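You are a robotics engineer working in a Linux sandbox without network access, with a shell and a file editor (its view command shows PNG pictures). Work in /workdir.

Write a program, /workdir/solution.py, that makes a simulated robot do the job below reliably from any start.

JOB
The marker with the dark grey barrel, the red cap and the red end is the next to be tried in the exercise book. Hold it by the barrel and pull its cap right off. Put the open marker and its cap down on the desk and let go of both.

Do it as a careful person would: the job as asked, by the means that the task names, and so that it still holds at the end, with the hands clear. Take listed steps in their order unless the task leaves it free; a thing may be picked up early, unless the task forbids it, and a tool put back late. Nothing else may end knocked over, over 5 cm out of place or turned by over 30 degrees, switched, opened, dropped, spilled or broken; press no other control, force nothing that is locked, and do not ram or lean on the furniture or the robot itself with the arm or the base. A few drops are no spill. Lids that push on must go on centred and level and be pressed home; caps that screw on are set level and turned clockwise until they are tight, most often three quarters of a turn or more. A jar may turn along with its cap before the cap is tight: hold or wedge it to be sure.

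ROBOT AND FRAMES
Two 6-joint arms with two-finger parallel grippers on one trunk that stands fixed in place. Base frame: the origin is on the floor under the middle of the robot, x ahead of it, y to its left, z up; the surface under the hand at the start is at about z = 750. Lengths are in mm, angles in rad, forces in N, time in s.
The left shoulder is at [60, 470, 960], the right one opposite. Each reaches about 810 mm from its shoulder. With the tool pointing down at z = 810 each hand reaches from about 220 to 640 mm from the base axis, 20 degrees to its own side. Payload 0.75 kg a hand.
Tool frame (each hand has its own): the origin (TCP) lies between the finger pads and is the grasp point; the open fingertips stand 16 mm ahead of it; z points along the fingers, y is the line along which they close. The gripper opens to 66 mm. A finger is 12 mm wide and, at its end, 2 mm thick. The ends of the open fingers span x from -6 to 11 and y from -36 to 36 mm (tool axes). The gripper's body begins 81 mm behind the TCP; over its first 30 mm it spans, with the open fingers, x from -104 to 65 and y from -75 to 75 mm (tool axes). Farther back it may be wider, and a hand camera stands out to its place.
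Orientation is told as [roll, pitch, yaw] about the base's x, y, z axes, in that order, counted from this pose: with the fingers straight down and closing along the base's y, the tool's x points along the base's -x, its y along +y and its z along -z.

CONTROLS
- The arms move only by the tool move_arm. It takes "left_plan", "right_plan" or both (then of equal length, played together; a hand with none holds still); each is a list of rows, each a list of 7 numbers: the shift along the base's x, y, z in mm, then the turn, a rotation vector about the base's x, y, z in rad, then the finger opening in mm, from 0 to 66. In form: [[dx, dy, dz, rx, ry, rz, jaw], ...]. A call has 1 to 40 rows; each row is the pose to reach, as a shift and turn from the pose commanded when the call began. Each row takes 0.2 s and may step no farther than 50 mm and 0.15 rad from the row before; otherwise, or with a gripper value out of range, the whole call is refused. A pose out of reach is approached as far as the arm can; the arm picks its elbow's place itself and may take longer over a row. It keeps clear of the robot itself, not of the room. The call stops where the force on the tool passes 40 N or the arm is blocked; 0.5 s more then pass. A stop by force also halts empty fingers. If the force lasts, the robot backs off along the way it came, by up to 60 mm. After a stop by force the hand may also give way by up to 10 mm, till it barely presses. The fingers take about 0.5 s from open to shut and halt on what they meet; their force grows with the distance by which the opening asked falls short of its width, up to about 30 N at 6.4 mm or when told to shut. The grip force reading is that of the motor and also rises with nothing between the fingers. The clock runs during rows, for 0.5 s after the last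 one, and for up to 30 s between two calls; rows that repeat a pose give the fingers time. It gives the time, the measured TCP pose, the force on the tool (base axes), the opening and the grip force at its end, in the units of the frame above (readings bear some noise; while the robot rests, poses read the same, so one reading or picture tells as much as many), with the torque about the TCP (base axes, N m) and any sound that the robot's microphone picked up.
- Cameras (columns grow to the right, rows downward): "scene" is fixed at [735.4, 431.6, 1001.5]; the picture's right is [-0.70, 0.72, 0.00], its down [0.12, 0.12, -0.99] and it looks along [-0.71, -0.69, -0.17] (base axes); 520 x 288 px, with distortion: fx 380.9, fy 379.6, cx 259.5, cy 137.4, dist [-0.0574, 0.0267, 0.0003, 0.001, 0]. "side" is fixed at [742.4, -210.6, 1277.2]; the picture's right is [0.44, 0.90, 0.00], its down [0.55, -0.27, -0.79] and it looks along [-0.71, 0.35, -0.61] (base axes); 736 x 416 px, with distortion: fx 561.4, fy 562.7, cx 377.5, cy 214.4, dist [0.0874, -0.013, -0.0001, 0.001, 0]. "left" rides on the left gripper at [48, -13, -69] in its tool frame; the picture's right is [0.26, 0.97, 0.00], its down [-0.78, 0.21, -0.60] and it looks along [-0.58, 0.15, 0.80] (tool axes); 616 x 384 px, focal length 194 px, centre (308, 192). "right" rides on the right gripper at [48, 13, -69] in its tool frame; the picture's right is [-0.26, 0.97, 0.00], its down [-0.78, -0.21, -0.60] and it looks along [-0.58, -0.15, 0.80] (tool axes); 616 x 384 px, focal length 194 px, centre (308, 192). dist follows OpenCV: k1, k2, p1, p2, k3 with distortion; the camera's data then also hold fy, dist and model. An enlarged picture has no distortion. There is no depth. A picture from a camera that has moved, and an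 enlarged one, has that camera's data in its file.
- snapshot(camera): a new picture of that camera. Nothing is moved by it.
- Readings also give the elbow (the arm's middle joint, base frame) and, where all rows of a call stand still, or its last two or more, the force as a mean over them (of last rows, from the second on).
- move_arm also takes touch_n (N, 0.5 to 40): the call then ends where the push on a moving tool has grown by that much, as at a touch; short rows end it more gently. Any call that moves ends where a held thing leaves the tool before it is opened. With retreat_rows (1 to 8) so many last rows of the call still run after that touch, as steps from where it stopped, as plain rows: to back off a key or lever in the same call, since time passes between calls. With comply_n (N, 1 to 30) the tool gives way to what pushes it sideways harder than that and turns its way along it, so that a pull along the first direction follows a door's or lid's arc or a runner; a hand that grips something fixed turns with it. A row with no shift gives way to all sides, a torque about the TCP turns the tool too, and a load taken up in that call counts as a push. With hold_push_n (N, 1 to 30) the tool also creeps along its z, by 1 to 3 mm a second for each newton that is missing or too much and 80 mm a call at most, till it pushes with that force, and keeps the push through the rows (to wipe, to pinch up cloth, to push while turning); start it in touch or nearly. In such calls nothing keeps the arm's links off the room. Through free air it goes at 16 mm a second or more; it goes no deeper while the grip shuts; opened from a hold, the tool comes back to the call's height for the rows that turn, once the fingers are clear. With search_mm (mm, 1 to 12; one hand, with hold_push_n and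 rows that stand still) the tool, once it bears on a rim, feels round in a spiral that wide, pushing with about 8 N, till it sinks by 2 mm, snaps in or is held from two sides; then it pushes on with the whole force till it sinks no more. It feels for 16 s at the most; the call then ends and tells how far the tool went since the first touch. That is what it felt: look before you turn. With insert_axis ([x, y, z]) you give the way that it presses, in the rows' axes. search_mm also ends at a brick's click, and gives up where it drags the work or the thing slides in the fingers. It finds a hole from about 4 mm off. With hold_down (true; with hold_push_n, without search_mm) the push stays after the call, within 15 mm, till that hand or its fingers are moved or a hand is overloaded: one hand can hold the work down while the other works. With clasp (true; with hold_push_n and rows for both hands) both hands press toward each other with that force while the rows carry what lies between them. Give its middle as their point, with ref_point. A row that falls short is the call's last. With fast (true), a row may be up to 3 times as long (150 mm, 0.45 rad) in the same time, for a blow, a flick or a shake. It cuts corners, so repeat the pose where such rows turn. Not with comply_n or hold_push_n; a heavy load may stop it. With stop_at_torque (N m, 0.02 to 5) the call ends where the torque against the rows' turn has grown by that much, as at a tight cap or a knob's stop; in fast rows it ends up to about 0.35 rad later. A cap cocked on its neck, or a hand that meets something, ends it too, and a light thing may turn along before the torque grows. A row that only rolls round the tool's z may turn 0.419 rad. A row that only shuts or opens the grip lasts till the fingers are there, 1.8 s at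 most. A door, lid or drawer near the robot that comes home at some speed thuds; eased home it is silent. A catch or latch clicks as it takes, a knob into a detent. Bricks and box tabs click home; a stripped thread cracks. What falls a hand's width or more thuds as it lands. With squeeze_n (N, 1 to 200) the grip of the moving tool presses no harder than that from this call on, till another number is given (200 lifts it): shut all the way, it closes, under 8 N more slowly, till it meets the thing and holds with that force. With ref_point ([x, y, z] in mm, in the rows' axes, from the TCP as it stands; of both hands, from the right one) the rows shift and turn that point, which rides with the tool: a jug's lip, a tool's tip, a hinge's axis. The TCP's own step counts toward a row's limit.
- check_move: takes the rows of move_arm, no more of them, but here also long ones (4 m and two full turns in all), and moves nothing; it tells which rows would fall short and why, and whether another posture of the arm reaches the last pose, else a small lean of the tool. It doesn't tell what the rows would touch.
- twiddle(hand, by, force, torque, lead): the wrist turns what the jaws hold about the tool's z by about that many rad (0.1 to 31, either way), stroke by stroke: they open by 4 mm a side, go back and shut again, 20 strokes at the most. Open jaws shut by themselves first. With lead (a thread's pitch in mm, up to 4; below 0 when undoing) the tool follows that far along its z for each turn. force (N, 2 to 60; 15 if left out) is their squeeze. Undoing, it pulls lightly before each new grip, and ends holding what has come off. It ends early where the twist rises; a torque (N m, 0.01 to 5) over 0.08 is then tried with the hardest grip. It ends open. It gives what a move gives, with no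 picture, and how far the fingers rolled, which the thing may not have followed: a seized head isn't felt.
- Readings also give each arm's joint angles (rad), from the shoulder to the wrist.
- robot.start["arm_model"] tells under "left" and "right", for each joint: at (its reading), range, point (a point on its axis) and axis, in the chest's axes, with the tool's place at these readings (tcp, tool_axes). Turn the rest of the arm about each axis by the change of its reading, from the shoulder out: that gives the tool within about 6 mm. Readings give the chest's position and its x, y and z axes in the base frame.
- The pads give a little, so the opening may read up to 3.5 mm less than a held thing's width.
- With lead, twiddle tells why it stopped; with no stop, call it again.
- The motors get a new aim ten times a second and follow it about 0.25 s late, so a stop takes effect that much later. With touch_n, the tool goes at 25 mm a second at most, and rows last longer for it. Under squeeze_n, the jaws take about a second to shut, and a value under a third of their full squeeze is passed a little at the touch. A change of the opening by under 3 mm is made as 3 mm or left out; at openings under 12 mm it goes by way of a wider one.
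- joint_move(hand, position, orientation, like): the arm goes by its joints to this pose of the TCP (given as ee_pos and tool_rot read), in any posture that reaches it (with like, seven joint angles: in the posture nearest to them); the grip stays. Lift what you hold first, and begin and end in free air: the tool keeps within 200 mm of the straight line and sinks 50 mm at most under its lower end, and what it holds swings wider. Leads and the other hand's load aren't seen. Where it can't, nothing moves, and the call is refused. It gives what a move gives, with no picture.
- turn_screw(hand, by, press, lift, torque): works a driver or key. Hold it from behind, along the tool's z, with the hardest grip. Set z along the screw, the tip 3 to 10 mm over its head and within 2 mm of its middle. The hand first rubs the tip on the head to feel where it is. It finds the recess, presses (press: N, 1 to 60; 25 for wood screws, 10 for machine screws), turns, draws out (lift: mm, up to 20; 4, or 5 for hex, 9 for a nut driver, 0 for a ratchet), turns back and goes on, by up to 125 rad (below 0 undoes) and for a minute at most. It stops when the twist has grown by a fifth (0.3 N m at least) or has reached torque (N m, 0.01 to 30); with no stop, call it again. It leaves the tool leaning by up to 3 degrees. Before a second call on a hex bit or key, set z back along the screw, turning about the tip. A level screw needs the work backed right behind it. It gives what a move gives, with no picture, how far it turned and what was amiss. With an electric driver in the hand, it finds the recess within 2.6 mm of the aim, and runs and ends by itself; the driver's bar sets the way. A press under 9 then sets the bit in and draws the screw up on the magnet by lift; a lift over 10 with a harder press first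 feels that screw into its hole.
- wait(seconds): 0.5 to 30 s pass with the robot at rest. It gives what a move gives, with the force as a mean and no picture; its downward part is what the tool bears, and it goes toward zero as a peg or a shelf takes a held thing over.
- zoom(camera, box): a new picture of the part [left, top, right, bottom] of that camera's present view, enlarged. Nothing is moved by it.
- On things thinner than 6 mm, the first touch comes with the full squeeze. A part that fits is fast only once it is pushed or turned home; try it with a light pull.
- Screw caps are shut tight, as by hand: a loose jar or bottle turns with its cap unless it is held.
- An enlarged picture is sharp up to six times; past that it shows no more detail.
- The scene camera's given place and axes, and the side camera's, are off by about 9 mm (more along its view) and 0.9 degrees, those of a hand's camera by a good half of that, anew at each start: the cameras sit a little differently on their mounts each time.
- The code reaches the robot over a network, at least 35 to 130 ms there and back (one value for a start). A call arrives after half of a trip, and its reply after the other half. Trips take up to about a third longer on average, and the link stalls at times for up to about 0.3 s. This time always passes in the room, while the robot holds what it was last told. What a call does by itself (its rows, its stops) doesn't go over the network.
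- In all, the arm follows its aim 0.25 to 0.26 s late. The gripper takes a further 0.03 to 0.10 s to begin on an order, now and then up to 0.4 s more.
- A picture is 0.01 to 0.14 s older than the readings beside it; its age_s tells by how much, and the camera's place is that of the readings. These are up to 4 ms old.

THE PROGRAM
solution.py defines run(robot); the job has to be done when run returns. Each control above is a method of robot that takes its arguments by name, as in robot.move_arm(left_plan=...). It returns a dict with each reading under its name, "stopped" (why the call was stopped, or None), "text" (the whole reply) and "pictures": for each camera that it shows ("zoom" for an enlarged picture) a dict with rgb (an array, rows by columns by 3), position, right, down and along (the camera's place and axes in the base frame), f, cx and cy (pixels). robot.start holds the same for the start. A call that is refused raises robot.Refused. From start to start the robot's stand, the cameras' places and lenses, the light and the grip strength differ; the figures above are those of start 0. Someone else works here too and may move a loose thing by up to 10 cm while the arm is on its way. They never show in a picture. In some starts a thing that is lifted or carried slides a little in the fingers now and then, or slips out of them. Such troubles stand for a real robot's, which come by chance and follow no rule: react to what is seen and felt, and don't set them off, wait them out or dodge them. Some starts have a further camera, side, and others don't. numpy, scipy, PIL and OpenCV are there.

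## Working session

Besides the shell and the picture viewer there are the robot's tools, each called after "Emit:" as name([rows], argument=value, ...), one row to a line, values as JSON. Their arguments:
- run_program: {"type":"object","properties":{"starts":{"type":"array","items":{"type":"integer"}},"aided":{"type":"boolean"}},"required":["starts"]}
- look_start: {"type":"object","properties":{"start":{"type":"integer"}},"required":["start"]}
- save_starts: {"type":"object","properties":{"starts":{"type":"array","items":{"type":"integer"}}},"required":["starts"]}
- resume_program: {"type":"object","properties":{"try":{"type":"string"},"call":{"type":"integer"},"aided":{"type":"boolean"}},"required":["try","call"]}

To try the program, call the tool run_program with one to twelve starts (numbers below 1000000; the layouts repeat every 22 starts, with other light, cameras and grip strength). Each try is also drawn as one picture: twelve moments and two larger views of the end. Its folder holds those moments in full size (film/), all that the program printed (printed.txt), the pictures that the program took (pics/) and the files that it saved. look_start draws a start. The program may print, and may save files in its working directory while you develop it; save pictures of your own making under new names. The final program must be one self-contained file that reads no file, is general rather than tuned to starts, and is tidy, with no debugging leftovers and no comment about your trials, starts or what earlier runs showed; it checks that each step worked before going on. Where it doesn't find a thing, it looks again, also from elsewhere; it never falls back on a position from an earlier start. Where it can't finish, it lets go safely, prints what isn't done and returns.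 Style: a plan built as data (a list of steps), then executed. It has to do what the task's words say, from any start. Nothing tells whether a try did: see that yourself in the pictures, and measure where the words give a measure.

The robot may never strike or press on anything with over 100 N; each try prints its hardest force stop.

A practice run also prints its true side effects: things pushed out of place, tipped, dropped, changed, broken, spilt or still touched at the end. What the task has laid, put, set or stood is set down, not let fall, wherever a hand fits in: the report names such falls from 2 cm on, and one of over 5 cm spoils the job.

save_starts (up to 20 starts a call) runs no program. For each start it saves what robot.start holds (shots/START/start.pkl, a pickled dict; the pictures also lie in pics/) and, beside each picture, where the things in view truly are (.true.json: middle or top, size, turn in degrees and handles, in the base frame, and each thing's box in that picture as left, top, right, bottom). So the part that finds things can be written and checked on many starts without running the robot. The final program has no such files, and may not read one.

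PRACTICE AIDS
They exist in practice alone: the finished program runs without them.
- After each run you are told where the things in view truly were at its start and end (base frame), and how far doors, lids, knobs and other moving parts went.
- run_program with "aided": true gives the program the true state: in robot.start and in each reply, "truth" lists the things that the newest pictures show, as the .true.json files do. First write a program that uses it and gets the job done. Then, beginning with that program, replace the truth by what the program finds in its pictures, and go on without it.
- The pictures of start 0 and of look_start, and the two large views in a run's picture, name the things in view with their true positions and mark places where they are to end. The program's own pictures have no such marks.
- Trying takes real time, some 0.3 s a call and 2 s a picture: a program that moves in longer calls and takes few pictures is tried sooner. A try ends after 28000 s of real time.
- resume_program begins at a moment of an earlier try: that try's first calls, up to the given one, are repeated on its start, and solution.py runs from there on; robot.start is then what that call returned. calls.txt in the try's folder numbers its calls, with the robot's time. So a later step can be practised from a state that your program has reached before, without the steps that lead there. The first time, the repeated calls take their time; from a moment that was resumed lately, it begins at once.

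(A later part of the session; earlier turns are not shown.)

Emit:
run_program(starts=[19,1037,20411,77123,130555,248016,391872,505049,666001,731288,850310,999983])

```text
start 19: the program ran to its end; ended at 59 s after 75 calls; force stops 0; side effects: none; picture: runs/019_start19/film.png
truly, at the start (base frame, mm): red permanent marker middle [338.0, 33.0, 758.0], turned -90.0 degrees; red permanent marker cap middle [345.0, 88.0, 759.0], turned -89.0 degrees; scale tare key middle [473.0, 335.0, 766.0], slid to -0.0 (shut 0.0, open 2.0); exercise book's left page middle [539.0, 99.0, 754.0], its own corners [[427.0, 154.0, 753.0], [444.0, 17.0, 752.0], [652.0, 44.0, 752.0], [635.0, 180.0, 756.0]], 100% lying open; exercise book cover middle [540.0, 97.0, 752.0], turned to 0.0 degrees (shut 180.0, open 0.0); exercise book's right page middle [557.0, -40.0, 754.0], its own corners [[444.0, 16.0, 752.0], [461.0, -121.0, 754.0], [670.0, -95.0, 753.0], [652.0, 42.0, 752.0]], 100% lying open; exercise book middle [557.0, -41.0, 752.0], turned -83.0 degrees; desk scale middle [556.0, 380.0, 759.0], turned -98.0 degrees; scale power key middle [488.0, 446.0, 766.0], slid to -0.0 (shut 0.0, open 2.0); black gel pen cap middle [723.0, 293.0, 756.0], turned -61.0 degrees; game controller middle [662.0, -237.0, 768.0], turned -90.0 degrees; clear gel pen cap middle [733.0, 311.0, 756.0], turned 101.0 degrees
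truly, at the end (base frame, mm): red permanent marker middle [339.0, 0.0, 758.0], turned -8.0 degrees; red permanent marker cap middle [353.0, 122.0, 758.0], turned -85.0 degrees; exercise book's left page middle [539.0, 99.0, 754.0], its own corners [[427.0, 154.0, 753.0], [444.0, 17.0, 752.0], [652.0, 44.0, 752.0], [635.0, 180.0, 756.0]], 100% lying open; exercise book cover middle [540.0, 97.0, 752.0], turned to 0.0 degrees (shut 180.0, open 0.0); exercise book's right page middle [557.0, -40.0, 754.0], its own corners [[444.0, 16.0, 752.0], [461.0, -121.0, 754.0], [670.0, -95.0, 753.0], [652.0, 42.0, 752.0]], 100% lying open; exercise book middle [557.0, -41.0, 752.0], turned -83.0 degrees; scale tare key middle [473.0, 335.0, 766.0], slid to -0.0 (shut 0.0, open 2.0); desk scale middle [556.0, 380.0, 759.0], turned -98.0 degrees; scale power key middle [488.0, 446.0, 766.0], slid to -0.0 (shut 0.0, open 2.0); blue big-tank marker cap middle [738.0, 20.0, 760.0], turned -76.0 degrees; game controller middle [662.0, -237.0, 768.0], turned -90.0 degrees; black gel pen cap middle [723.0, 293.0, 756.0], turned -61.0 degrees; navy felt pen cap middle [753.0, 47.0, 755.0], turned -166.0 degrees; pink felt pen cap middle [761.0, 83.0, 755.0], turned 2.0 degrees; thumb stick middle [706.0, -224.0, 793.0], turned to 0.0 degrees (shut 0.0, open 20.0); blue big-tank marker middle [748.0, -32.0, 759.0], turned -76.0 degrees
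truly, parts that move: scale tare key slides from 0 (shut) to 2 (open) mm: -0 at the start, -0 to -0 on the way, -0 at the end; exercise book cover turns from 180 (shut) to 0 (open) degrees: 0 at the start, 0 to 0 on the way, 0 at the end; scale power key slides from 0 (shut) to 2 (open) mm: -0 at the start, -0 to -0 on the way, -0 at the end; thumb stick turns from 0 (shut) to 20 (open) degrees: 0 at the start, 0 to 0 on the way, 0 at the end
Done: the open marker and its cap lie on the desk.

start 1037: the program ran to its end; ended at 67 s after 84 calls; force stops 0; side effects: none; picture: runs/019_start1037/film.png
truly, at the start (base frame, mm): red permanent marker middle [388.0, 33.0, 758.0], turned -90.0 degrees; red permanent marker cap middle [395.0, 88.0, 759.0], turned -89.0 degrees; scale tare key middle [523.0, 335.0, 766.0], slid to -0.0 (shut 0.0, open 2.0); exercise book's left page middle [589.0, 99.0, 754.0], its own corners [[477.0, 154.0, 753.0], [494.0, 17.0, 752.0], [702.0, 44.0, 752.0], [685.0, 180.0, 756.0]], 100% lying open; exercise book cover middle [590.0, 97.0, 752.0], turned to 0.0 degrees (shut 180.0, open 0.0); scale power key middle [538.0, 446.0, 766.0], slid to -0.0 (shut 0.0, open 2.0); desk scale middle [606.0, 380.0, 759.0], turned -98.0 degrees; exercise book's right page middle [607.0, -40.0, 754.0], its own corners [[494.0, 15.0, 752.0], [511.0, -121.0, 754.0], [720.0, -95.0, 753.0], [702.0, 42.0, 752.0]], 100% lying open; exercise book middle [607.0, -41.0, 752.0], turned -83.0 degrees
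truly, at the end (base frame, mm): red permanent marker middle [383.0, 3.0, 757.0], turned 82.0 degrees; red permanent marker cap middle [381.0, 126.0, 758.0], turned 172.0 degrees; exercise book's left page middle [589.0, 99.0, 754.0], its own corners [[477.0, 154.0, 753.0], [494.0, 17.0, 752.0], [702.0, 44.0, 752.0], [685.0, 180.0, 756.0]], 100% lying open; exercise book cover middle [590.0, 97.0, 752.0], turned to 0.0 degrees (shut 180.0, open 0.0); exercise book's right page middle [607.0, -40.0, 754.0], its own corners [[494.0, 15.0, 752.0], [511.0, -121.0, 754.0], [720.0, -95.0, 753.0], [702.0, 42.0, 752.0]], 100% lying open; exercise book middle [607.0, -41.0, 752.0], turned -83.0 degrees; desk scale middle [606.0, 380.0, 759.0], turned -98.0 degrees; scale power key middle [538.0, 446.0, 766.0], slid to -0.0 (shut 0.0, open 2.0); black gel pen cap middle [773.0, 292.0, 756.0], turned -61.0 degrees; clear gel pen cap middle [783.0, 311.0, 756.0], turned 101.0 degrees; blue refillable marker cap middle [816.0, 1.0, 770.0], turned -130.0 degrees
truly, parts that move: scale tare key slides from 0 (shut) to 2 (open) mm: -0 at the start, -0 to -0 on the way, -0 at the end; exercise book cover turns from 180 (shut) to 0 (open) degrees: 0 at the start, 0 to 0 on the way, 0 at the end; scale power key slides from 0 (shut) to 2 (open) mm: -0 at the start, -0 to -0 on the way, -0 at the end
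Done: the open marker and its cap lie on the desk.

start 20411: the program ran to its end; ended at 59 s after 78 calls; force stops 0; side effects: none; picture: runs/019_start20411/film.png
truly, at the start (base frame, mm): red permanent marker middle [338.0, 33.0, 758.0], turned -90.0 degrees; scale tare key middle [473.0, 335.0, 766.0], slid to -0.0 (shut 0.0, open 2.0); exercise book's right page middle [557.0, -40.0, 754.0], its own corners [[444.0, 16.0, 752.0], [461.0, -121.0, 754.0], [670.0, -95.0, 753.0], [652.0, 42.0, 752.0]], 100% lying open; exercise book middle [557.0, -41.0, 752.0], turned -83.0 degrees; red permanent marker cap middle [345.0, 88.0, 759.0], turned -89.0 degrees; desk scale middle [556.0, 380.0, 759.0], turned -98.0 degrees; scale power key middle [488.0, 446.0, 766.0], slid to -0.0 (shut 0.0, open 2.0); exercise book's left page middle [539.0, 99.0, 754.0], its own corners [[427.0, 154.0, 753.0], [444.0, 17.0, 752.0], [652.0, 44.0, 752.0], [635.0, 180.0, 756.0]], 100% lying open; exercise book cover middle [540.0, 97.0, 752.0], turned to 0.0 degrees (shut 180.0, open 0.0); controller back button middle [678.0, -237.0, 786.0], slid to -0.0 (shut 0.0, open 2.0); controller pairing button middle [690.0, -221.0, 786.0], slid to -0.0 (shut 0.0, open 2.0); game controller middle [662.0, -237.0, 768.0], turned -90.0 degrees; thumb stick middle [706.0, -224.0, 793.0], turned to 0.0 degrees (shut 0.0, open 20.0); black gel pen cap middle [723.0, 293.0, 756.0], turned -61.0 degrees; clear gel pen cap middle [733.0, 311.0, 756.0], turned 101.0 degrees; blue big-tank marker middle [748.0, -32.0, 759.0], turned -76.0 degrees
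truly, at the end (base frame, mm): red permanent marker middle [337.0, 0.0, 757.0], turned 82.0 degrees; red permanent marker cap middle [351.0, 121.0, 758.0], turned -84.0 degrees; exercise book's left page middle [539.0, 99.0, 754.0], its own corners [[427.0, 154.0, 753.0], [444.0, 17.0, 752.0], [652.0, 44.0, 752.0], [635.0, 180.0, 756.0]], 100% lying open; exercise book cover middle [540.0, 97.0, 752.0], turned to 0.0 degrees (shut 180.0, open 0.0); exercise book's right page middle [557.0, -40.0, 754.0], its own corners [[444.0, 16.0, 752.0], [461.0, -121.0, 754.0], [670.0, -95.0, 753.0], [652.0, 42.0, 752.0]], 100% lying open; exercise book middle [557.0, -41.0, 752.0], turned -83.0 degrees; desk scale middle [556.0, 380.0, 759.0], turned -98.0 degrees; controller back button middle [678.0, -237.0, 786.0], slid to -0.0 (shut 0.0, open 2.0); controller pairing button middle [690.0, -221.0, 786.0], slid to -0.0 (shut 0.0, open 2.0); game controller middle [662.0, -237.0, 768.0], turned -90.0 degrees; blue big-tank marker cap middle [738.0, 20.0, 760.0], turned -76.0 degrees; thumb stick middle [706.0, -224.0, 793.0], turned to 0.0 degrees (shut 0.0, open 20.0); blue big-tank marker middle [748.0, -32.0, 759.0], turned -76.0 degrees; pink felt pen cap middle [761.0, 83.0, 755.0], turned 2.0 degrees; blue refillable marker cap middle [766.0, 1.0, 770.0], turned -130.0 degrees
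truly, parts that move: scale tare key slides from 0 (shut) to 2 (open) mm: -0 at the start, -0 to -0 on the way, -0 at the end; scale power key slides from 0 (shut) to 2 (open) mm: -0 at the start, -0 to -0 on the way, -0 at the end; exercise book cover turns from 180 (shut) to 0 (open) degrees: 0 at the start, 0 to 0 on the way, 0 at the end; controller back button slides from 0 (shut) to 2 (open) mm: -0 at the start, -0 to -0 on the way, -0 at the end; controller pairing button slides from 0 (shut) to 2 (open) mm: -0 at the start, -0 to -0 on the way, -0 at the end; thumb stick turns from 0 (shut) to 20 (open) degrees: 0 at the start, 0 to 0 on the way, 0 at the end
Done: the open marker and its cap lie on the desk.

start 77123: the program ran to its end; ended at 63 s after 79 calls; force stops 0; side effects: none; picture: runs/019_start77123/film.png
truly, at the start (base frame, mm): red permanent marker middle [338.0, 33.0, 758.0], turned -90.0 degrees; red permanent marker cap middle [345.0, 88.0, 759.0], turned -89.0 degrees; scale tare key middle [473.0, 335.0, 766.0], slid to -0.0 (shut 0.0, open 2.0); exercise book's right page middle [557.0, -40.0, 754.0], its own corners [[444.0, 16.0, 752.0], [461.0, -121.0, 754.0], [670.0, -95.0, 753.0], [652.0, 42.0, 752.0]], 100% lying open; exercise book's left page middle [539.0, 99.0, 754.0], its own corners [[427.0, 154.0, 753.0], [444.0, 17.0, 752.0], [652.0, 44.0, 752.0], [635.0, 180.0, 756.0]], 100% lying open; exercise book middle [557.0, -41.0, 752.0], turned -83.0 degrees; exercise book cover middle [540.0, 97.0, 752.0], turned to 0.0 degrees (shut 180.0, open 0.0); desk scale middle [556.0, 380.0, 759.0], turned -98.0 degrees; controller back button middle [678.0, -237.0, 786.0], slid to -0.0 (shut 0.0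, open 2.0); controller pairing button middle [690.0, -221.0, 786.0], slid to -0.0 (shut 0.0, open 2.0); scale power key middle [488.0, 446.0, 766.0], slid to -0.0 (shut 0.0, open 2.0); game controller middle [662.0, -237.0, 768.0], turned -90.0 degrees; thumb stick middle [706.0, -224.0, 793.0], turned to 0.0 degrees (shut 0.0, open 20.0); charging pad middle [450.0, -485.0, 754.0], turned -90.0 degrees; blue big-tank marker middle [748.0, -32.0, 759.0], turned -76.0 degrees; black gel pen cap middle [723.0, 293.0, 756.0], turned -61.0 degrees
truly, at the end (base frame, mm): red permanent marker middle [334.0, 1.0, 757.0], turned 83.0 degrees; red permanent marker cap middle [351.0, 125.0, 758.0], turned -85.0 degrees; exercise book's left page middle [539.0, 99.0, 754.0], its own corners [[427.0, 154.0, 753.0], [444.0, 17.0, 752.0], [652.0, 44.0, 752.0], [635.0, 180.0, 756.0]], 100% lying open; exercise book cover middle [540.0, 97.0, 752.0], turned to 0.0 degrees (shut 180.0, open 0.0); exercise book's right page middle [557.0, -40.0, 754.0], its own corners [[444.0, 16.0, 752.0], [461.0, -121.0, 754.0], [670.0, -95.0, 753.0], [652.0, 42.0, 752.0]], 100% lying open; scale tare key middle [473.0, 335.0, 766.0], slid to -0.0 (shut 0.0, open 2.0); exercise book middle [557.0, -41.0, 752.0], turned -83.0 degrees; desk scale middle [556.0, 380.0, 759.0], turned -98.0 degrees; scale power key middle [488.0, 446.0, 766.0], slid to -0.0 (shut 0.0, open 2.0); blue big-tank marker cap middle [738.0, 20.0, 760.0], turned -76.0 degrees; navy felt pen cap middle [753.0, 47.0, 755.0], turned -166.0 degrees; pink felt pen cap middle [761.0, 83.0, 755.0], turned 2.0 degrees; game controller middle [662.0, -237.0, 768.0], turned -90.0 degrees; blue big-tank marker middle [748.0, -32.0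, 759.0], turned -76.0 degrees; sky blue art marker cap middle [779.0, 80.0, 758.0], turned -105.0 degrees; blue refillable marker cap middle [766.0, 1.0, 770.0], turned -130.0 degrees
truly, parts that move: scale tare key slides from 0 (shut) to 2 (open) mm: -0 at the start, -0 to -0 on the way, -0 at the end; exercise book cover turns from 180 (shut) to 0 (open) degrees: 0 at the start, 0 to 0 on the way, 0 at the end; controller back button slides from 0 (shut) to 2 (open) mm: -0 at the start, -0 to -0 on the way, -0 at the end; controller pairing button slides from 0 (shut) to 2 (open) mm: -0 at the start, -0 to -0 on the way, -0 at the end; scale power key slides from 0 (shut) to 2 (open) mm: -0 at the start, -0 to -0 on the way, -0 at the end; thumb stick turns from 0 (shut) to 20 (open) degrees: 0 at the start, 0 to 0 on the way, 0 at the end
Done: the open marker and its cap lie on the desk.

start 130555: the program ran to its end; ended at 51 s after 69 calls; force stops 0; side effects: none; picture: runs/019_start130555/film.png
truly, at the start (base frame, mm): red permanent marker middle [338.0, -17.0, 758.0], turned -90.0 degrees; red permanent marker cap middle [345.0, 38.0, 759.0], turned -89.0 degrees; exercise book's left page middle [539.0, 49.0, 754.0], its own corners [[427.0, 104.0, 753.0], [444.0, -33.0, 752.0], [652.0, -6.0, 752.0], [635.0, 130.0, 756.0]], 100% lying open; exercise book cover middle [540.0, 47.0, 752.0], turned to 0.0 degrees (shut 180.0, open 0.0); exercise book's right page middle [557.0, -90.0, 754.0], its own corners [[444.0, -35.0, 752.0], [461.0, -171.0, 754.0], [670.0, -145.0, 753.0], [652.0, -8.0, 752.0]], 100% lying open; exercise book middle [557.0, -91.0, 752.0], turned -83.0 degrees; scale tare key middle [473.0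, 285.0, 766.0], slid to -0.0 (shut 0.0, open 2.0); game controller middle [662.0, -287.0, 768.0], turned -90.0 degrees; thumb stick middle [706.0, -274.0, 793.0], turned to 0.0 degrees (shut 0.0, open 20.0); desk scale middle [556.0, 330.0, 759.0], turned -98.0 degrees; charging pad middle [450.0, -535.0, 754.0], turned -90.0 degrees; blue big-tank marker middle [748.0, -82.0, 759.0], turned -76.0 degrees
truly, at the end (base frame, mm): red permanent marker middle [337.0, -53.0, 757.0], turned 82.0 degrees; red permanent marker cap middle [350.0, 71.0, 758.0], turned -84.0 degrees; exercise book's left page middle [539.0, 49.0, 754.0], its own corners [[427.0, 104.0, 753.0], [444.0, -33.0, 752.0], [652.0, -6.0, 752.0], [635.0, 130.0, 756.0]], 100% lying open; exercise book cover middle [540.0, 47.0, 752.0], turned to 0.0 degrees (shut 180.0, open 0.0); exercise book's right page middle [557.0, -90.0, 754.0], its own corners [[444.0, -35.0, 752.0], [461.0, -171.0, 754.0], [670.0, -145.0, 753.0], [652.0, -8.0, 752.0]], 100% lying open; exercise book middle [557.0, -91.0, 752.0], turned -83.0 degrees; scale tare key middle [473.0, 285.0, 766.0], slid to -0.0 (shut 0.0, open 2.0); desk scale middle [556.0, 330.0, 759.0], turned -98.0 degrees; game controller middle [662.0, -287.0, 768.0], turned -90.0 degrees; blue big-tank marker cap middle [738.0, -30.0, 760.0], turned -76.0 degrees; black gel pen cap middle [723.0, 242.0, 756.0], turned -61.0 degrees; navy felt pen cap middle [753.0, -3.0, 755.0], turned -166.0 degrees; pink felt pen cap middle [761.0, 32.0, 755.0], turned 2.0 degrees; blue big-tank marker middle [748.0, -82.0, 759.0], turned -76.0 degrees; clear gel pen cap middle [733.0, 261.0, 756.0], turned 101.0 degrees; blue refillable marker cap middle [766.0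, -49.0, 770.0], turned -130.0 degrees
truly, parts that move: exercise book cover turns from 180 (shut) to 0 (open) degrees: 0 at the start, 0 to 0 on the way, 0 at the end; scale tare key slides from 0 (shut) to 2 (open) mm: -0 at the start, -0 to -0 on the way, -0 at the end; thumb stick turns from 0 (shut) to 20 (open) degrees: 0 at the start, 0 to 0 on the way, 0 at the end; scale power key slides from 0 (shut) to 2 (open) mm: -0 at the start, -0 to -0 on the way, -0 at the end
Done: the open marker and its cap lie on the desk.

start 248016: the program ran to its end; ended at 56 s after 80 calls; force stops 0; side effects: none; picture: runs/019_start248016/film.png
truly, at the start (base frame, mm): red permanent marker middle [338.0, -17.0, 758.0], turned -90.0 degrees; red permanent marker cap middle [345.0, 38.0, 759.0], turned -89.0 degrees; exercise book's left page middle [539.0, 49.0, 754.0], its own corners [[427.0, 104.0, 753.0], [444.0, -33.0, 752.0], [652.0, -6.0, 752.0], [635.0, 130.0, 756.0]], 100% lying open; exercise book cover middle [540.0, 47.0, 752.0], turned to 0.0 degrees (shut 180.0, open 0.0); scale tare key middle [473.0, 285.0, 766.0], slid to -0.0 (shut 0.0, open 2.0); exercise book's right page middle [557.0, -90.0, 754.0], its own corners [[444.0, -34.0, 752.0], [461.0, -171.0, 754.0], [670.0, -145.0, 753.0], [652.0, -8.0, 752.0]], 100% lying open; exercise book middle [557.0, -91.0, 752.0], turned -83.0 degrees; desk scale middle [556.0, 330.0, 759.0], turned -98.0 degrees; scale power key middle [488.0, 396.0, 766.0], slid to -0.0 (shut 0.0, open 2.0)
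truly, at the end (base frame, mm): red permanent marker middle [337.0, -51.0, 757.0], turned 82.0 degrees; red permanent marker cap middle [352.0, 70.0, 758.0], turned -85.0 degrees; exercise book's left page middle [539.0, 49.0, 754.0], its own corners [[427.0, 104.0, 753.0], [444.0, -33.0, 752.0], [652.0, -6.0, 752.0], [635.0, 130.0, 756.0]], 100% lying open; exercise book cover middle [540.0, 47.0, 752.0], turned to 0.0 degrees (shut 180.0, open 0.0); exercise book's right page middle [557.0, -90.0, 754.0], its own corners [[444.0, -34.0, 752.0], [461.0, -171.0, 754.0], [670.0, -145.0, 753.0], [652.0, -8.0, 752.0]], 100% lying open; exercise book middle [557.0, -91.0, 752.0], turned -83.0 degrees; scale tare key middle [473.0, 285.0, 766.0], slid to -0.0 (shut 0.0, open 2.0); desk scale middle [556.0, 330.0, 759.0], turned -98.0 degrees; scale power key middle [488.0, 396.0, 766.0], slid to -0.0 (shut 0.0, open 2.0); black gel pen cap middle [723.0, 243.0, 756.0], turned -61.0 degrees; clear gel pen cap middle [733.0, 261.0, 756.0], turned 101.0 degrees
truly, parts that move: exercise book cover turns from 180 (shut) to 0 (open) degrees: 0 at the start, 0 to 0 on the way, 0 at the end; scale tare key slides from 0 (shut) to 2 (open) mm: -0 at the start, -0 to -0 on the way, -0 at the end; scale power key slides from 0 (shut) to 2 (open) mm: -0 at the start, -0 to -0 on the way, -0 at the end
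Done: the open marker and its cap lie on the desk.

start 391872: the program ran to its end; ended at 61 s after 83 calls; force stops 0; side effects: none; picture: runs/019_start391872/film.png
truly, at the start (base frame, mm): red permanent marker middle [338.0, 33.0, 758.0], turned -90.0 degrees; exercise book's right page middle [557.0, -40.0, 754.0], its own corners [[444.0, 15.0, 752.0], [461.0, -121.0, 754.0], [670.0, -95.0, 753.0], [652.0, 42.0, 752.0]], 100% lying open; exercise book middle [557.0, -41.0, 752.0], turned -83.0 degrees; red permanent marker cap middle [345.0, 88.0, 759.0], turned -89.0 degrees; scale tare key middle [473.0, 335.0, 766.0], slid to -0.0 (shut 0.0, open 2.0); exercise book's left page middle [539.0, 99.0, 754.0], its own corners [[427.0, 154.0, 753.0], [444.0, 17.0, 752.0], [652.0, 44.0, 752.0], [635.0, 180.0, 756.0]], 100% lying open; exercise book cover middle [540.0, 97.0, 752.0], turned to 0.0 degrees (shut 180.0, open 0.0); game controller middle [662.0, -237.0, 768.0], turned -90.0 degrees; thumb stick middle [706.0, -224.0, 793.0], turned to 0.0 degrees (shut 0.0, open 20.0); charging pad middle [450.0, -485.0, 754.0], turned -90.0 degrees; desk scale middle [556.0, 380.0, 759.0], turned -98.0 degrees; scale power key middle [488.0, 446.0, 766.0], slid to -0.0 (shut 0.0, open 2.0); blue big-tank marker middle [748.0, -32.0, 759.0], turned -76.0 degrees; blue big-tank marker cap middle [738.0, 20.0, 760.0], turned -76.0 degrees
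truly, at the end (base frame, mm): red permanent marker middle [341.0, 0.0, 757.0], turned 81.0 degrees; red permanent marker cap middle [353.0, 111.0, 758.0], turned -85.0 degrees; exercise book's left page middle [539.0, 99.0, 754.0], its own corners [[427.0, 154.0, 753.0], [444.0, 17.0, 752.0], [652.0, 44.0, 752.0], [635.0, 180.0, 756.0]], 100% lying open; exercise book cover middle [540.0, 97.0, 752.0], turned to 0.0 degrees (shut 180.0, open 0.0); exercise book's right page middle [557.0, -40.0, 754.0], its own corners [[444.0, 15.0, 752.0], [461.0, -121.0, 754.0], [670.0, -95.0, 753.0], [652.0, 42.0, 752.0]], 100% lying open; exercise book middle [557.0, -41.0, 752.0], turned -83.0 degrees; scale tare key middle [473.0, 335.0, 766.0], slid to -0.0 (shut 0.0, open 2.0); desk scale middle [556.0, 380.0, 759.0], turned -98.0 degrees; game controller middle [662.0, -237.0, 768.0], turned -90.0 degrees; thumb stick middle [706.0, -224.0, 793.0], turned to 0.0 degrees (shut 0.0, open 20.0)
truly, parts that move: scale tare key slides from 0 (shut) to 2 (open) mm: -0 at the start, -0 to -0 on the way, -0 at the end; exercise book cover turns from 180 (shut) to 0 (open) degrees: 0 at the start, 0 to 0 on the way, 0 at the end; thumb stick turns from 0 (shut) to 20 (open) degrees: 0 at the start, 0 to 0 on the way, 0 at the end; scale power key slides from 0 (shut) to 2 (open) mm: -0 at the start, -0 to -0 on the way, -0 at the end
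Done: the open marker and its cap lie on the desk.

start 505049: the program ran to its end; ended at 53 s after 75 calls; force stops 0; side effects: none; picture: runs/019_start505049/film.png
truly, at the start (base frame, mm): red permanent marker middle [338.0, 33.0, 758.0], turned -90.0 degrees; red permanent marker cap middle [345.0, 88.0, 759.0], turned -89.0 degrees; exercise book's right page middle [557.0, -40.0, 754.0], its own corners [[444.0, 16.0, 752.0], [461.0, -121.0, 754.0], [670.0, -95.0, 753.0], [652.0, 42.0, 752.0]], 100% lying open; exercise book middle [557.0, -41.0, 752.0], turned -83.0 degrees; scale tare key middle [473.0, 335.0, 766.0], slid to -0.0 (shut 0.0, open 2.0); exercise book's left page middle [539.0, 99.0, 754.0], its own corners [[427.0, 154.0, 753.0], [444.0, 17.0, 752.0], [652.0, 44.0, 752.0], [635.0, 180.0, 756.0]], 100% lying open; exercise book cover middle [540.0, 97.0, 752.0], turned to 0.0 degrees (shut 180.0, open 0.0); desk scale middle [556.0, 380.0, 759.0], turned -98.0 degrees; scale power key middle [488.0, 446.0, 766.0], slid to -0.0 (shut 0.0, open 2.0); game controller middle [662.0, -237.0, 768.0], turned -90.0 degrees; thumb stick middle [706.0, -224.0, 793.0], turned to 0.0 degrees (shut 0.0, open 20.0); blue big-tank marker cap middle [738.0, 20.0, 760.0], turned -76.0 degrees; charging pad middle [450.0, -485.0, 754.0], turned -90.0 degrees; blue big-tank marker middle [748.0, -32.0, 759.0], turned -76.0 degrees
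truly, at the end (base frame, mm): red permanent marker middle [338.0, 1.0, 758.0], turned 172.0 degrees; red permanent marker cap middle [350.0, 122.0, 758.0], turned -85.0 degrees; exercise book's left page middle [539.0, 99.0, 754.0], its own corners [[427.0, 154.0, 753.0], [444.0, 17.0, 752.0], [652.0, 44.0, 752.0], [635.0, 180.0, 756.0]], 100% lying open; exercise book cover middle [540.0, 97.0, 752.0], turned to 0.0 degrees (shut 180.0, open 0.0); exercise book's right page middle [557.0, -40.0, 754.0], its own corners [[444.0, 16.0, 752.0], [461.0, -121.0, 754.0], [670.0, -95.0, 753.0], [652.0, 42.0, 752.0]], 100% lying open; exercise book middle [557.0, -41.0, 752.0], turned -83.0 degrees; scale tare key middle [473.0, 335.0, 766.0], slid to -0.0 (shut 0.0, open 2.0); desk scale middle [556.0, 380.0, 759.0], turned -98.0 degrees; game controller middle [662.0, -237.0, 768.0], turned -90.0 degrees; black gel pen cap middle [723.0, 293.0, 756.0], turned -61.0 degrees
truly, parts that move: scale tare key slides from 0 (shut) to 2 (open) mm: -0 at the start, -0 to -0 on the way, -0 at the end; exercise book cover turns from 180 (shut) to 0 (open) degrees: 0 at the start, 0 to 0 on the way, 0 at the end; scale power key slides from 0 (shut) to 2 (open) mm: -0 at the start, -0 to -0 on the way, -0 at the end; thumb stick turns from 0 (shut) to 20 (open) degrees: 0 at the start, 0 to 0 on the way, 0 at the end
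Done: the open marker and its cap lie on the desk.

start 666001: the program ran to its end; ended at 54 s after 78 calls; force stops 0; side effects: none; picture: runs/019_start666001/film.png
truly, at the start (base frame, mm): red permanent marker middle [338.0, 33.0, 758.0], turned -90.0 degrees; scale tare key middle [473.0, 335.0, 766.0], slid to -0.0 (shut 0.0, open 2.0); desk scale middle [556.0, 380.0, 759.0], turned -98.0 degrees; red permanent marker cap middle [345.0, 88.0, 759.0], turned -89.0 degrees; scale power key middle [488.0, 446.0, 766.0], slid to -0.0 (shut 0.0, open 2.0); exercise book's left page middle [539.0, 99.0, 754.0], its own corners [[427.0, 154.0, 753.0], [444.0, 17.0, 752.0], [652.0, 44.0, 752.0], [635.0, 180.0, 756.0]], 100% lying open; exercise book cover middle [540.0, 97.0, 752.0], turned to 0.0 degrees (shut 180.0, open 0.0); exercise book's right page middle [557.0, -40.0, 754.0], its own corners [[444.0, 16.0, 752.0], [461.0, -121.0, 754.0], [670.0, -95.0, 753.0], [652.0, 42.0, 752.0]], 100% lying open; exercise book middle [557.0, -41.0, 752.0], turned -83.0 degrees; black gel pen cap middle [723.0, 293.0, 756.0], turned -61.0 degrees; clear gel pen cap middle [733.0, 311.0, 756.0], turned 101.0 degrees; clear gel pen middle [772.0, 345.0, 755.0], turned -157.0 degrees; clear gel pen middle [773.0, 363.0, 755.0], turned -161.0 degrees; black gel pen cap middle [783.0, 261.0, 756.0], turned 34.0 degrees; controller back button middle [678.0, -237.0, 786.0], slid to -0.0 (shut 0.0, open 2.0); worn flip chart marker middle [804.0, 278.0, 771.0], turned -82.0 degrees
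truly, at the end (base frame, mm): red permanent marker middle [339.0, 1.0, 757.0], turned 82.0 degrees; red permanent marker cap middle [354.0, 123.0, 758.0], turned -85.0 degrees; exercise book's left page middle [539.0, 99.0, 754.0], its own corners [[427.0, 154.0, 753.0], [444.0, 17.0, 752.0], [652.0, 44.0, 752.0], [635.0, 180.0, 756.0]], 100% lying open; exercise book cover middle [540.0, 97.0, 752.0], turned to 0.0 degrees (shut 180.0, open 0.0); exercise book's right page middle [557.0, -40.0, 754.0], its own corners [[444.0, 16.0, 752.0], [461.0, -121.0, 754.0], [670.0, -95.0, 753.0], [652.0, 42.0, 752.0]], 100% lying open; exercise book middle [557.0, -41.0, 752.0], turned -83.0 degrees; scale tare key middle [473.0, 335.0, 766.0], slid to -0.0 (shut 0.0, open 2.0); controller back button middle [678.0, -237.0, 786.0], slid to -0.0 (shut 0.0, open 2.0); controller pairing button middle [690.0, -221.0, 786.0], slid to -0.0 (shut 0.0, open 2.0); desk scale middle [556.0, 380.0, 759.0], turned -98.0 degrees; game controller middle [662.0, -237.0, 768.0], turned -90.0 degrees; thumb stick middle [706.0, -224.0, 793.0], turned to 0.0 degrees (shut 0.0, open 20.0); scale power key middle [488.0, 446.0, 766.0], slid to -0.0 (shut 0.0, open 2.0); blue big-tank marker cap middle [738.0, 20.0, 760.0], turned -76.0 degrees
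truly, parts that move: scale tare key slides from 0 (shut) to 2 (open) mm: -0 at the start, -0 to -0 on the way, -0 at the end; scale power key slides from 0 (shut) to 2 (open) mm: -0 at the start, -0 to -0 on the way, -0 at the end; exercise book cover turns from 180 (shut) to 0 (open) degrees: 0 at the start, 0 to 0 on the way, 0 at the end; controller back button slides from 0 (shut) to 2 (open) mm: -0 at the start, -0 to -0 on the way, -0 at the end; controller pairing button slides from 0 (shut) to 2 (open) mm: -0 at the start, -0 to -0 on the way, -0 at the end; thumb stick turns from 0 (shut) to 20 (open) degrees: 0 at the start, 0 to 0 on the way, 0 at the end
Done: the open marker and its cap lie on the desk.

start 731288: the program ran to its end; ended at 63 s after 80 calls; force stops 0; side effects: none; picture: runs/019_start731288/film.png
truly, at the start (base frame, mm): red permanent marker middle [338.0, 33.0, 758.0], turned -90.0 degrees; scale tare key middle [473.0, 335.0, 766.0], slid to -0.0 (shut 0.0, open 2.0); red permanent marker cap middle [345.0, 88.0, 759.0], turned -89.0 degrees; exercise book's left page middle [539.0, 99.0, 754.0], its own corners [[427.0, 154.0, 753.0], [444.0, 17.0, 752.0], [652.0, 44.0, 752.0], [635.0, 180.0, 756.0]], 100% lying open; exercise book cover middle [540.0, 97.0, 752.0], turned to 0.0 degrees (shut 180.0, open 0.0); desk scale middle [556.0, 380.0, 759.0], turned -98.0 degrees; exercise book's right page middle [557.0, -40.0, 754.0], its own corners [[444.0, 15.0, 752.0], [461.0, -121.0, 754.0], [670.0, -95.0, 753.0], [652.0, 42.0, 752.0]], 100% lying open; exercise book middle [557.0, -41.0, 752.0], turned -83.0 degrees; black gel pen cap middle [723.0, 292.0, 756.0], turned -61.0 degrees; clear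 gel pen cap middle [733.0, 311.0, 756.0], turned 101.0 degrees; game controller middle [662.0, -237.0, 768.0], turned -90.0 degrees; thumb stick middle [706.0, -224.0, 793.0], turned to 0.0 degrees (shut 0.0, open 20.0)
truly, at the end (base frame, mm): red permanent marker middle [337.0, -2.0, 757.0], turned 84.0 degrees; red permanent marker cap middle [347.0, 124.0, 758.0], turned -84.0 degrees; exercise book's left page middle [539.0, 99.0, 754.0], its own corners [[427.0, 154.0, 753.0], [444.0, 17.0, 752.0], [652.0, 44.0, 752.0], [635.0, 180.0, 756.0]], 100% lying open; exercise book cover middle [540.0, 97.0, 752.0], turned to 0.0 degrees (shut 180.0, open 0.0); exercise book's right page middle [557.0, -40.0, 754.0], its own corners [[444.0, 15.0, 752.0], [461.0, -121.0, 754.0], [670.0, -95.0, 753.0], [652.0, 42.0, 752.0]], 100% lying open; exercise book middle [557.0, -41.0, 752.0], turned -83.0 degrees; scale tare key middle [473.0, 335.0, 766.0], slid to -0.0 (shut 0.0, open 2.0); desk scale middle [556.0, 380.0, 759.0], turned -98.0 degrees; game controller middle [662.0, -237.0, 768.0], turned -90.0 degrees; blue big-tank marker cap middle [738.0, 20.0, 760.0], turned -76.0 degrees; thumb stick middle [706.0, -224.0, 793.0], turned to 0.0 degrees (shut 0.0, open 20.0); blue big-tank marker middle [748.0, -32.0, 759.0], turned -76.0 degrees
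truly, parts that move: scale tare key slides from 0 (shut) to 2 (open) mm: -0 at the start, -0 to -0 on the way, -0 at the end; exercise book cover turns from 180 (shut) to 0 (open) degrees: 0 at the start, 0 to 0 on the way, 0 at the end; thumb stick turns from 0 (shut) to 20 (open) degrees: 0 at the start, 0 to 0 on the way, 0 at the end; scale power key slides from 0 (shut) to 2 (open) mm: -0 at the start, -0 to -0 on the way, -0 at the end
Done: the open marker and its cap lie on the desk.

start 850310: the program ran to its end; ended at 54 s after 73 calls; force stops 0; side effects: none; picture: runs/019_start850310/film.png
truly, at the start (base frame, mm): red permanent marker middle [338.0, -17.0, 758.0], turned -90.0 degrees; red permanent marker cap middle [345.0, 38.0, 759.0], turned -89.0 degrees; exercise book's right page middle [557.0, -90.0, 754.0], its own corners [[444.0, -35.0, 752.0], [461.0, -171.0, 754.0], [670.0, -145.0, 753.0], [652.0, -8.0, 752.0]], 100% lying open; exercise book middle [557.0, -91.0, 752.0], turned -83.0 degrees; scale tare key middle [473.0, 285.0, 766.0], slid to -0.0 (shut 0.0, open 2.0); exercise book's left page middle [539.0, 49.0, 754.0], its own corners [[427.0, 104.0, 753.0], [444.0, -33.0, 752.0], [652.0, -6.0, 752.0], [635.0, 130.0, 756.0]], 100% lying open; exercise book cover middle [540.0, 47.0, 752.0], turned to 0.0 degrees (shut 180.0, open 0.0); game controller middle [662.0, -287.0, 768.0], turned -90.0 degrees; thumb stick middle [706.0, -274.0, 793.0], turned to 0.0 degrees (shut 0.0, open 20.0); scale power key middle [488.0, 396.0, 766.0], slid to -0.0 (shut 0.0, open 2.0); desk scale middle [556.0, 330.0, 759.0], turned -98.0 degrees; charging pad middle [450.0, -535.0, 754.0], turned -90.0 degrees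; blue big-tank marker middle [748.0, -82.0, 759.0], turned -76.0 degrees
truly, at the end (base frame, mm): red permanent marker middle [338.0, -49.0, 757.0], turned 83.0 degrees; red permanent marker cap middle [349.0, 58.0, 758.0], turned -85.0 degrees; exercise book's left page middle [539.0, 49.0, 754.0], its own corners [[427.0, 104.0, 753.0], [444.0, -33.0, 752.0], [652.0, -6.0, 752.0], [635.0, 130.0, 756.0]], 100% lying open; exercise book cover middle [540.0, 47.0, 752.0], turned to 0.0 degrees (shut 180.0, open 0.0); exercise book's right page middle [557.0, -90.0, 754.0], its own corners [[444.0, -35.0, 752.0], [461.0, -171.0, 754.0], [670.0, -145.0, 753.0], [652.0, -8.0, 752.0]], 100% lying open; exercise book middle [557.0, -91.0, 752.0], turned -83.0 degrees; desk scale middle [556.0, 330.0, 759.0], turned -98.0 degrees; scale power key middle [488.0, 396.0, 766.0], slid to -0.0 (shut 0.0, open 2.0); blue big-tank marker cap middle [738.0, -30.0, 760.0], turned -76.0 degrees; game controller middle [662.0, -287.0, 768.0], turned -90.0 degrees; black gel pen cap middle [723.0, 242.0, 756.0], turned -61.0 degrees; navy felt pen cap middle [753.0, -3.0, 755.0], turned -166.0 degrees; pink felt pen cap middle [761.0, 32.0, 755.0], turned 2.0 degrees; blue big-tank marker middle [748.0, -82.0, 759.0], turned -76.0 degrees; clear gel pen cap middle [733.0, 261.0, 756.0], turned 101.0 degrees; blue refillable marker cap middle [766.0, -49.0, 770.0], turned -130.0 degrees
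truly, parts that move: scale tare key slides from 0 (shut) to 2 (open) mm: -0 at the start, -0 to -0 on the way, -0 at the end; exercise book cover turns from 180 (shut) to 0 (open) degrees: 0 at the start, 0 to 0 on the way, 0 at the end; thumb stick turns from 0 (shut) to 20 (open) degrees: 0 at the start, 0 to 0 on the way, 0 at the end; scale power key slides from 0 (shut) to 2 (open) mm: -0 at the start, -0 to -0 on the way, -0 at the end
Done: the open marker and its cap lie on the desk.

start 999983: the program ran to its end; ended at 59 s after 76 calls; force stops 0; side effects: none; picture: runs/019_start999983/film.png
truly, at the start (base frame, mm): red permanent marker middle [338.0, 33.0, 758.0], turned -90.0 degrees; red permanent marker cap middle [345.0, 88.0, 759.0], turned -89.0 degrees; exercise book's right page middle [557.0, -40.0, 754.0], its own corners [[444.0, 16.0, 752.0], [461.0, -121.0, 754.0], [670.0, -95.0, 753.0], [652.0, 42.0, 752.0]], 100% lying open; exercise book middle [557.0, -41.0, 752.0], turned -83.0 degrees; scale tare key middle [473.0, 335.0, 766.0], slid to -0.0 (shut 0.0, open 2.0); exercise book's left page middle [539.0, 99.0, 754.0], its own corners [[427.0, 154.0, 753.0], [444.0, 17.0, 752.0], [652.0, 44.0, 752.0], [635.0, 180.0, 756.0]], 100% lying open; exercise book cover middle [540.0, 97.0, 752.0], turned to 0.0 degrees (shut 180.0, open 0.0); desk scale middle [556.0, 380.0, 759.0], turned -98.0 degrees; scale power key middle [488.0, 446.0, 766.0], slid to -0.0 (shut 0.0, open 2.0)
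truly, at the end (base frame, mm): red permanent marker middle [337.0, -3.0, 757.0], turned 82.0 degrees; red permanent marker cap middle [352.0, 121.0, 758.0], turned -84.0 degrees; exercise book's left page middle [539.0, 99.0, 754.0], its own corners [[427.0, 154.0, 753.0], [444.0, 17.0, 752.0], [652.0, 44.0, 752.0], [635.0, 180.0, 756.0]], 100% lying open; exercise book cover middle [540.0, 97.0, 752.0], turned to 0.0 degrees (shut 180.0, open 0.0); exercise book's right page middle [557.0, -40.0, 754.0], its own corners [[444.0, 16.0, 752.0], [461.0, -121.0, 754.0], [670.0, -95.0, 753.0], [652.0, 42.0, 752.0]], 100% lying open; exercise book middle [557.0, -41.0, 752.0], turned -83.0 degrees; scale tare key middle [473.0, 335.0, 766.0], slid to -0.0 (shut 0.0, open 2.0); desk scale middle [556.0, 380.0, 759.0], turned -98.0 degrees; scale power key middle [488.0, 446.0, 766.0], slid to -0.0 (shut 0.0, open 2.0); game controller middle [662.0, -237.0, 768.0], turned -90.0 degrees; blue big-tank marker cap middle [738.0, 20.0, 760.0], turned -76.0 degrees; thumb stick middle [706.0, -224.0, 793.0], turned to 0.0 degrees (shut 0.0, open 20.0); navy felt pen cap middle [753.0, 47.0, 755.0], turned -166.0 degrees; pink felt pen cap middle [761.0, 83.0, 755.0], turned 2.0 degrees; blue big-tank marker middle [748.0, -32.0, 759.0], turned -76.0 degrees; blue refillable marker cap middle [766.0, 1.0, 770.0], turned -130.0 degrees
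truly, parts that move: scale tare key slides from 0 (shut) to 2 (open) mm: -0 at the start, -0 to -0 on the way, -0 at the end; exercise book cover turns from 180 (shut) to 0 (open) degrees: 0 at the start, 0 to 0 on the way, 0 at the end; scale power key slides from 0 (shut) to 2 (open) mm: -0 at the start, -0 to -0 on the way, -0 at the end; thumb stick turns from 0 (shut) to 20 (open) degrees: 0 at the start, 0 to 0 on the way, 0 at the end
Done: the open marker and its cap lie on the desk.
```

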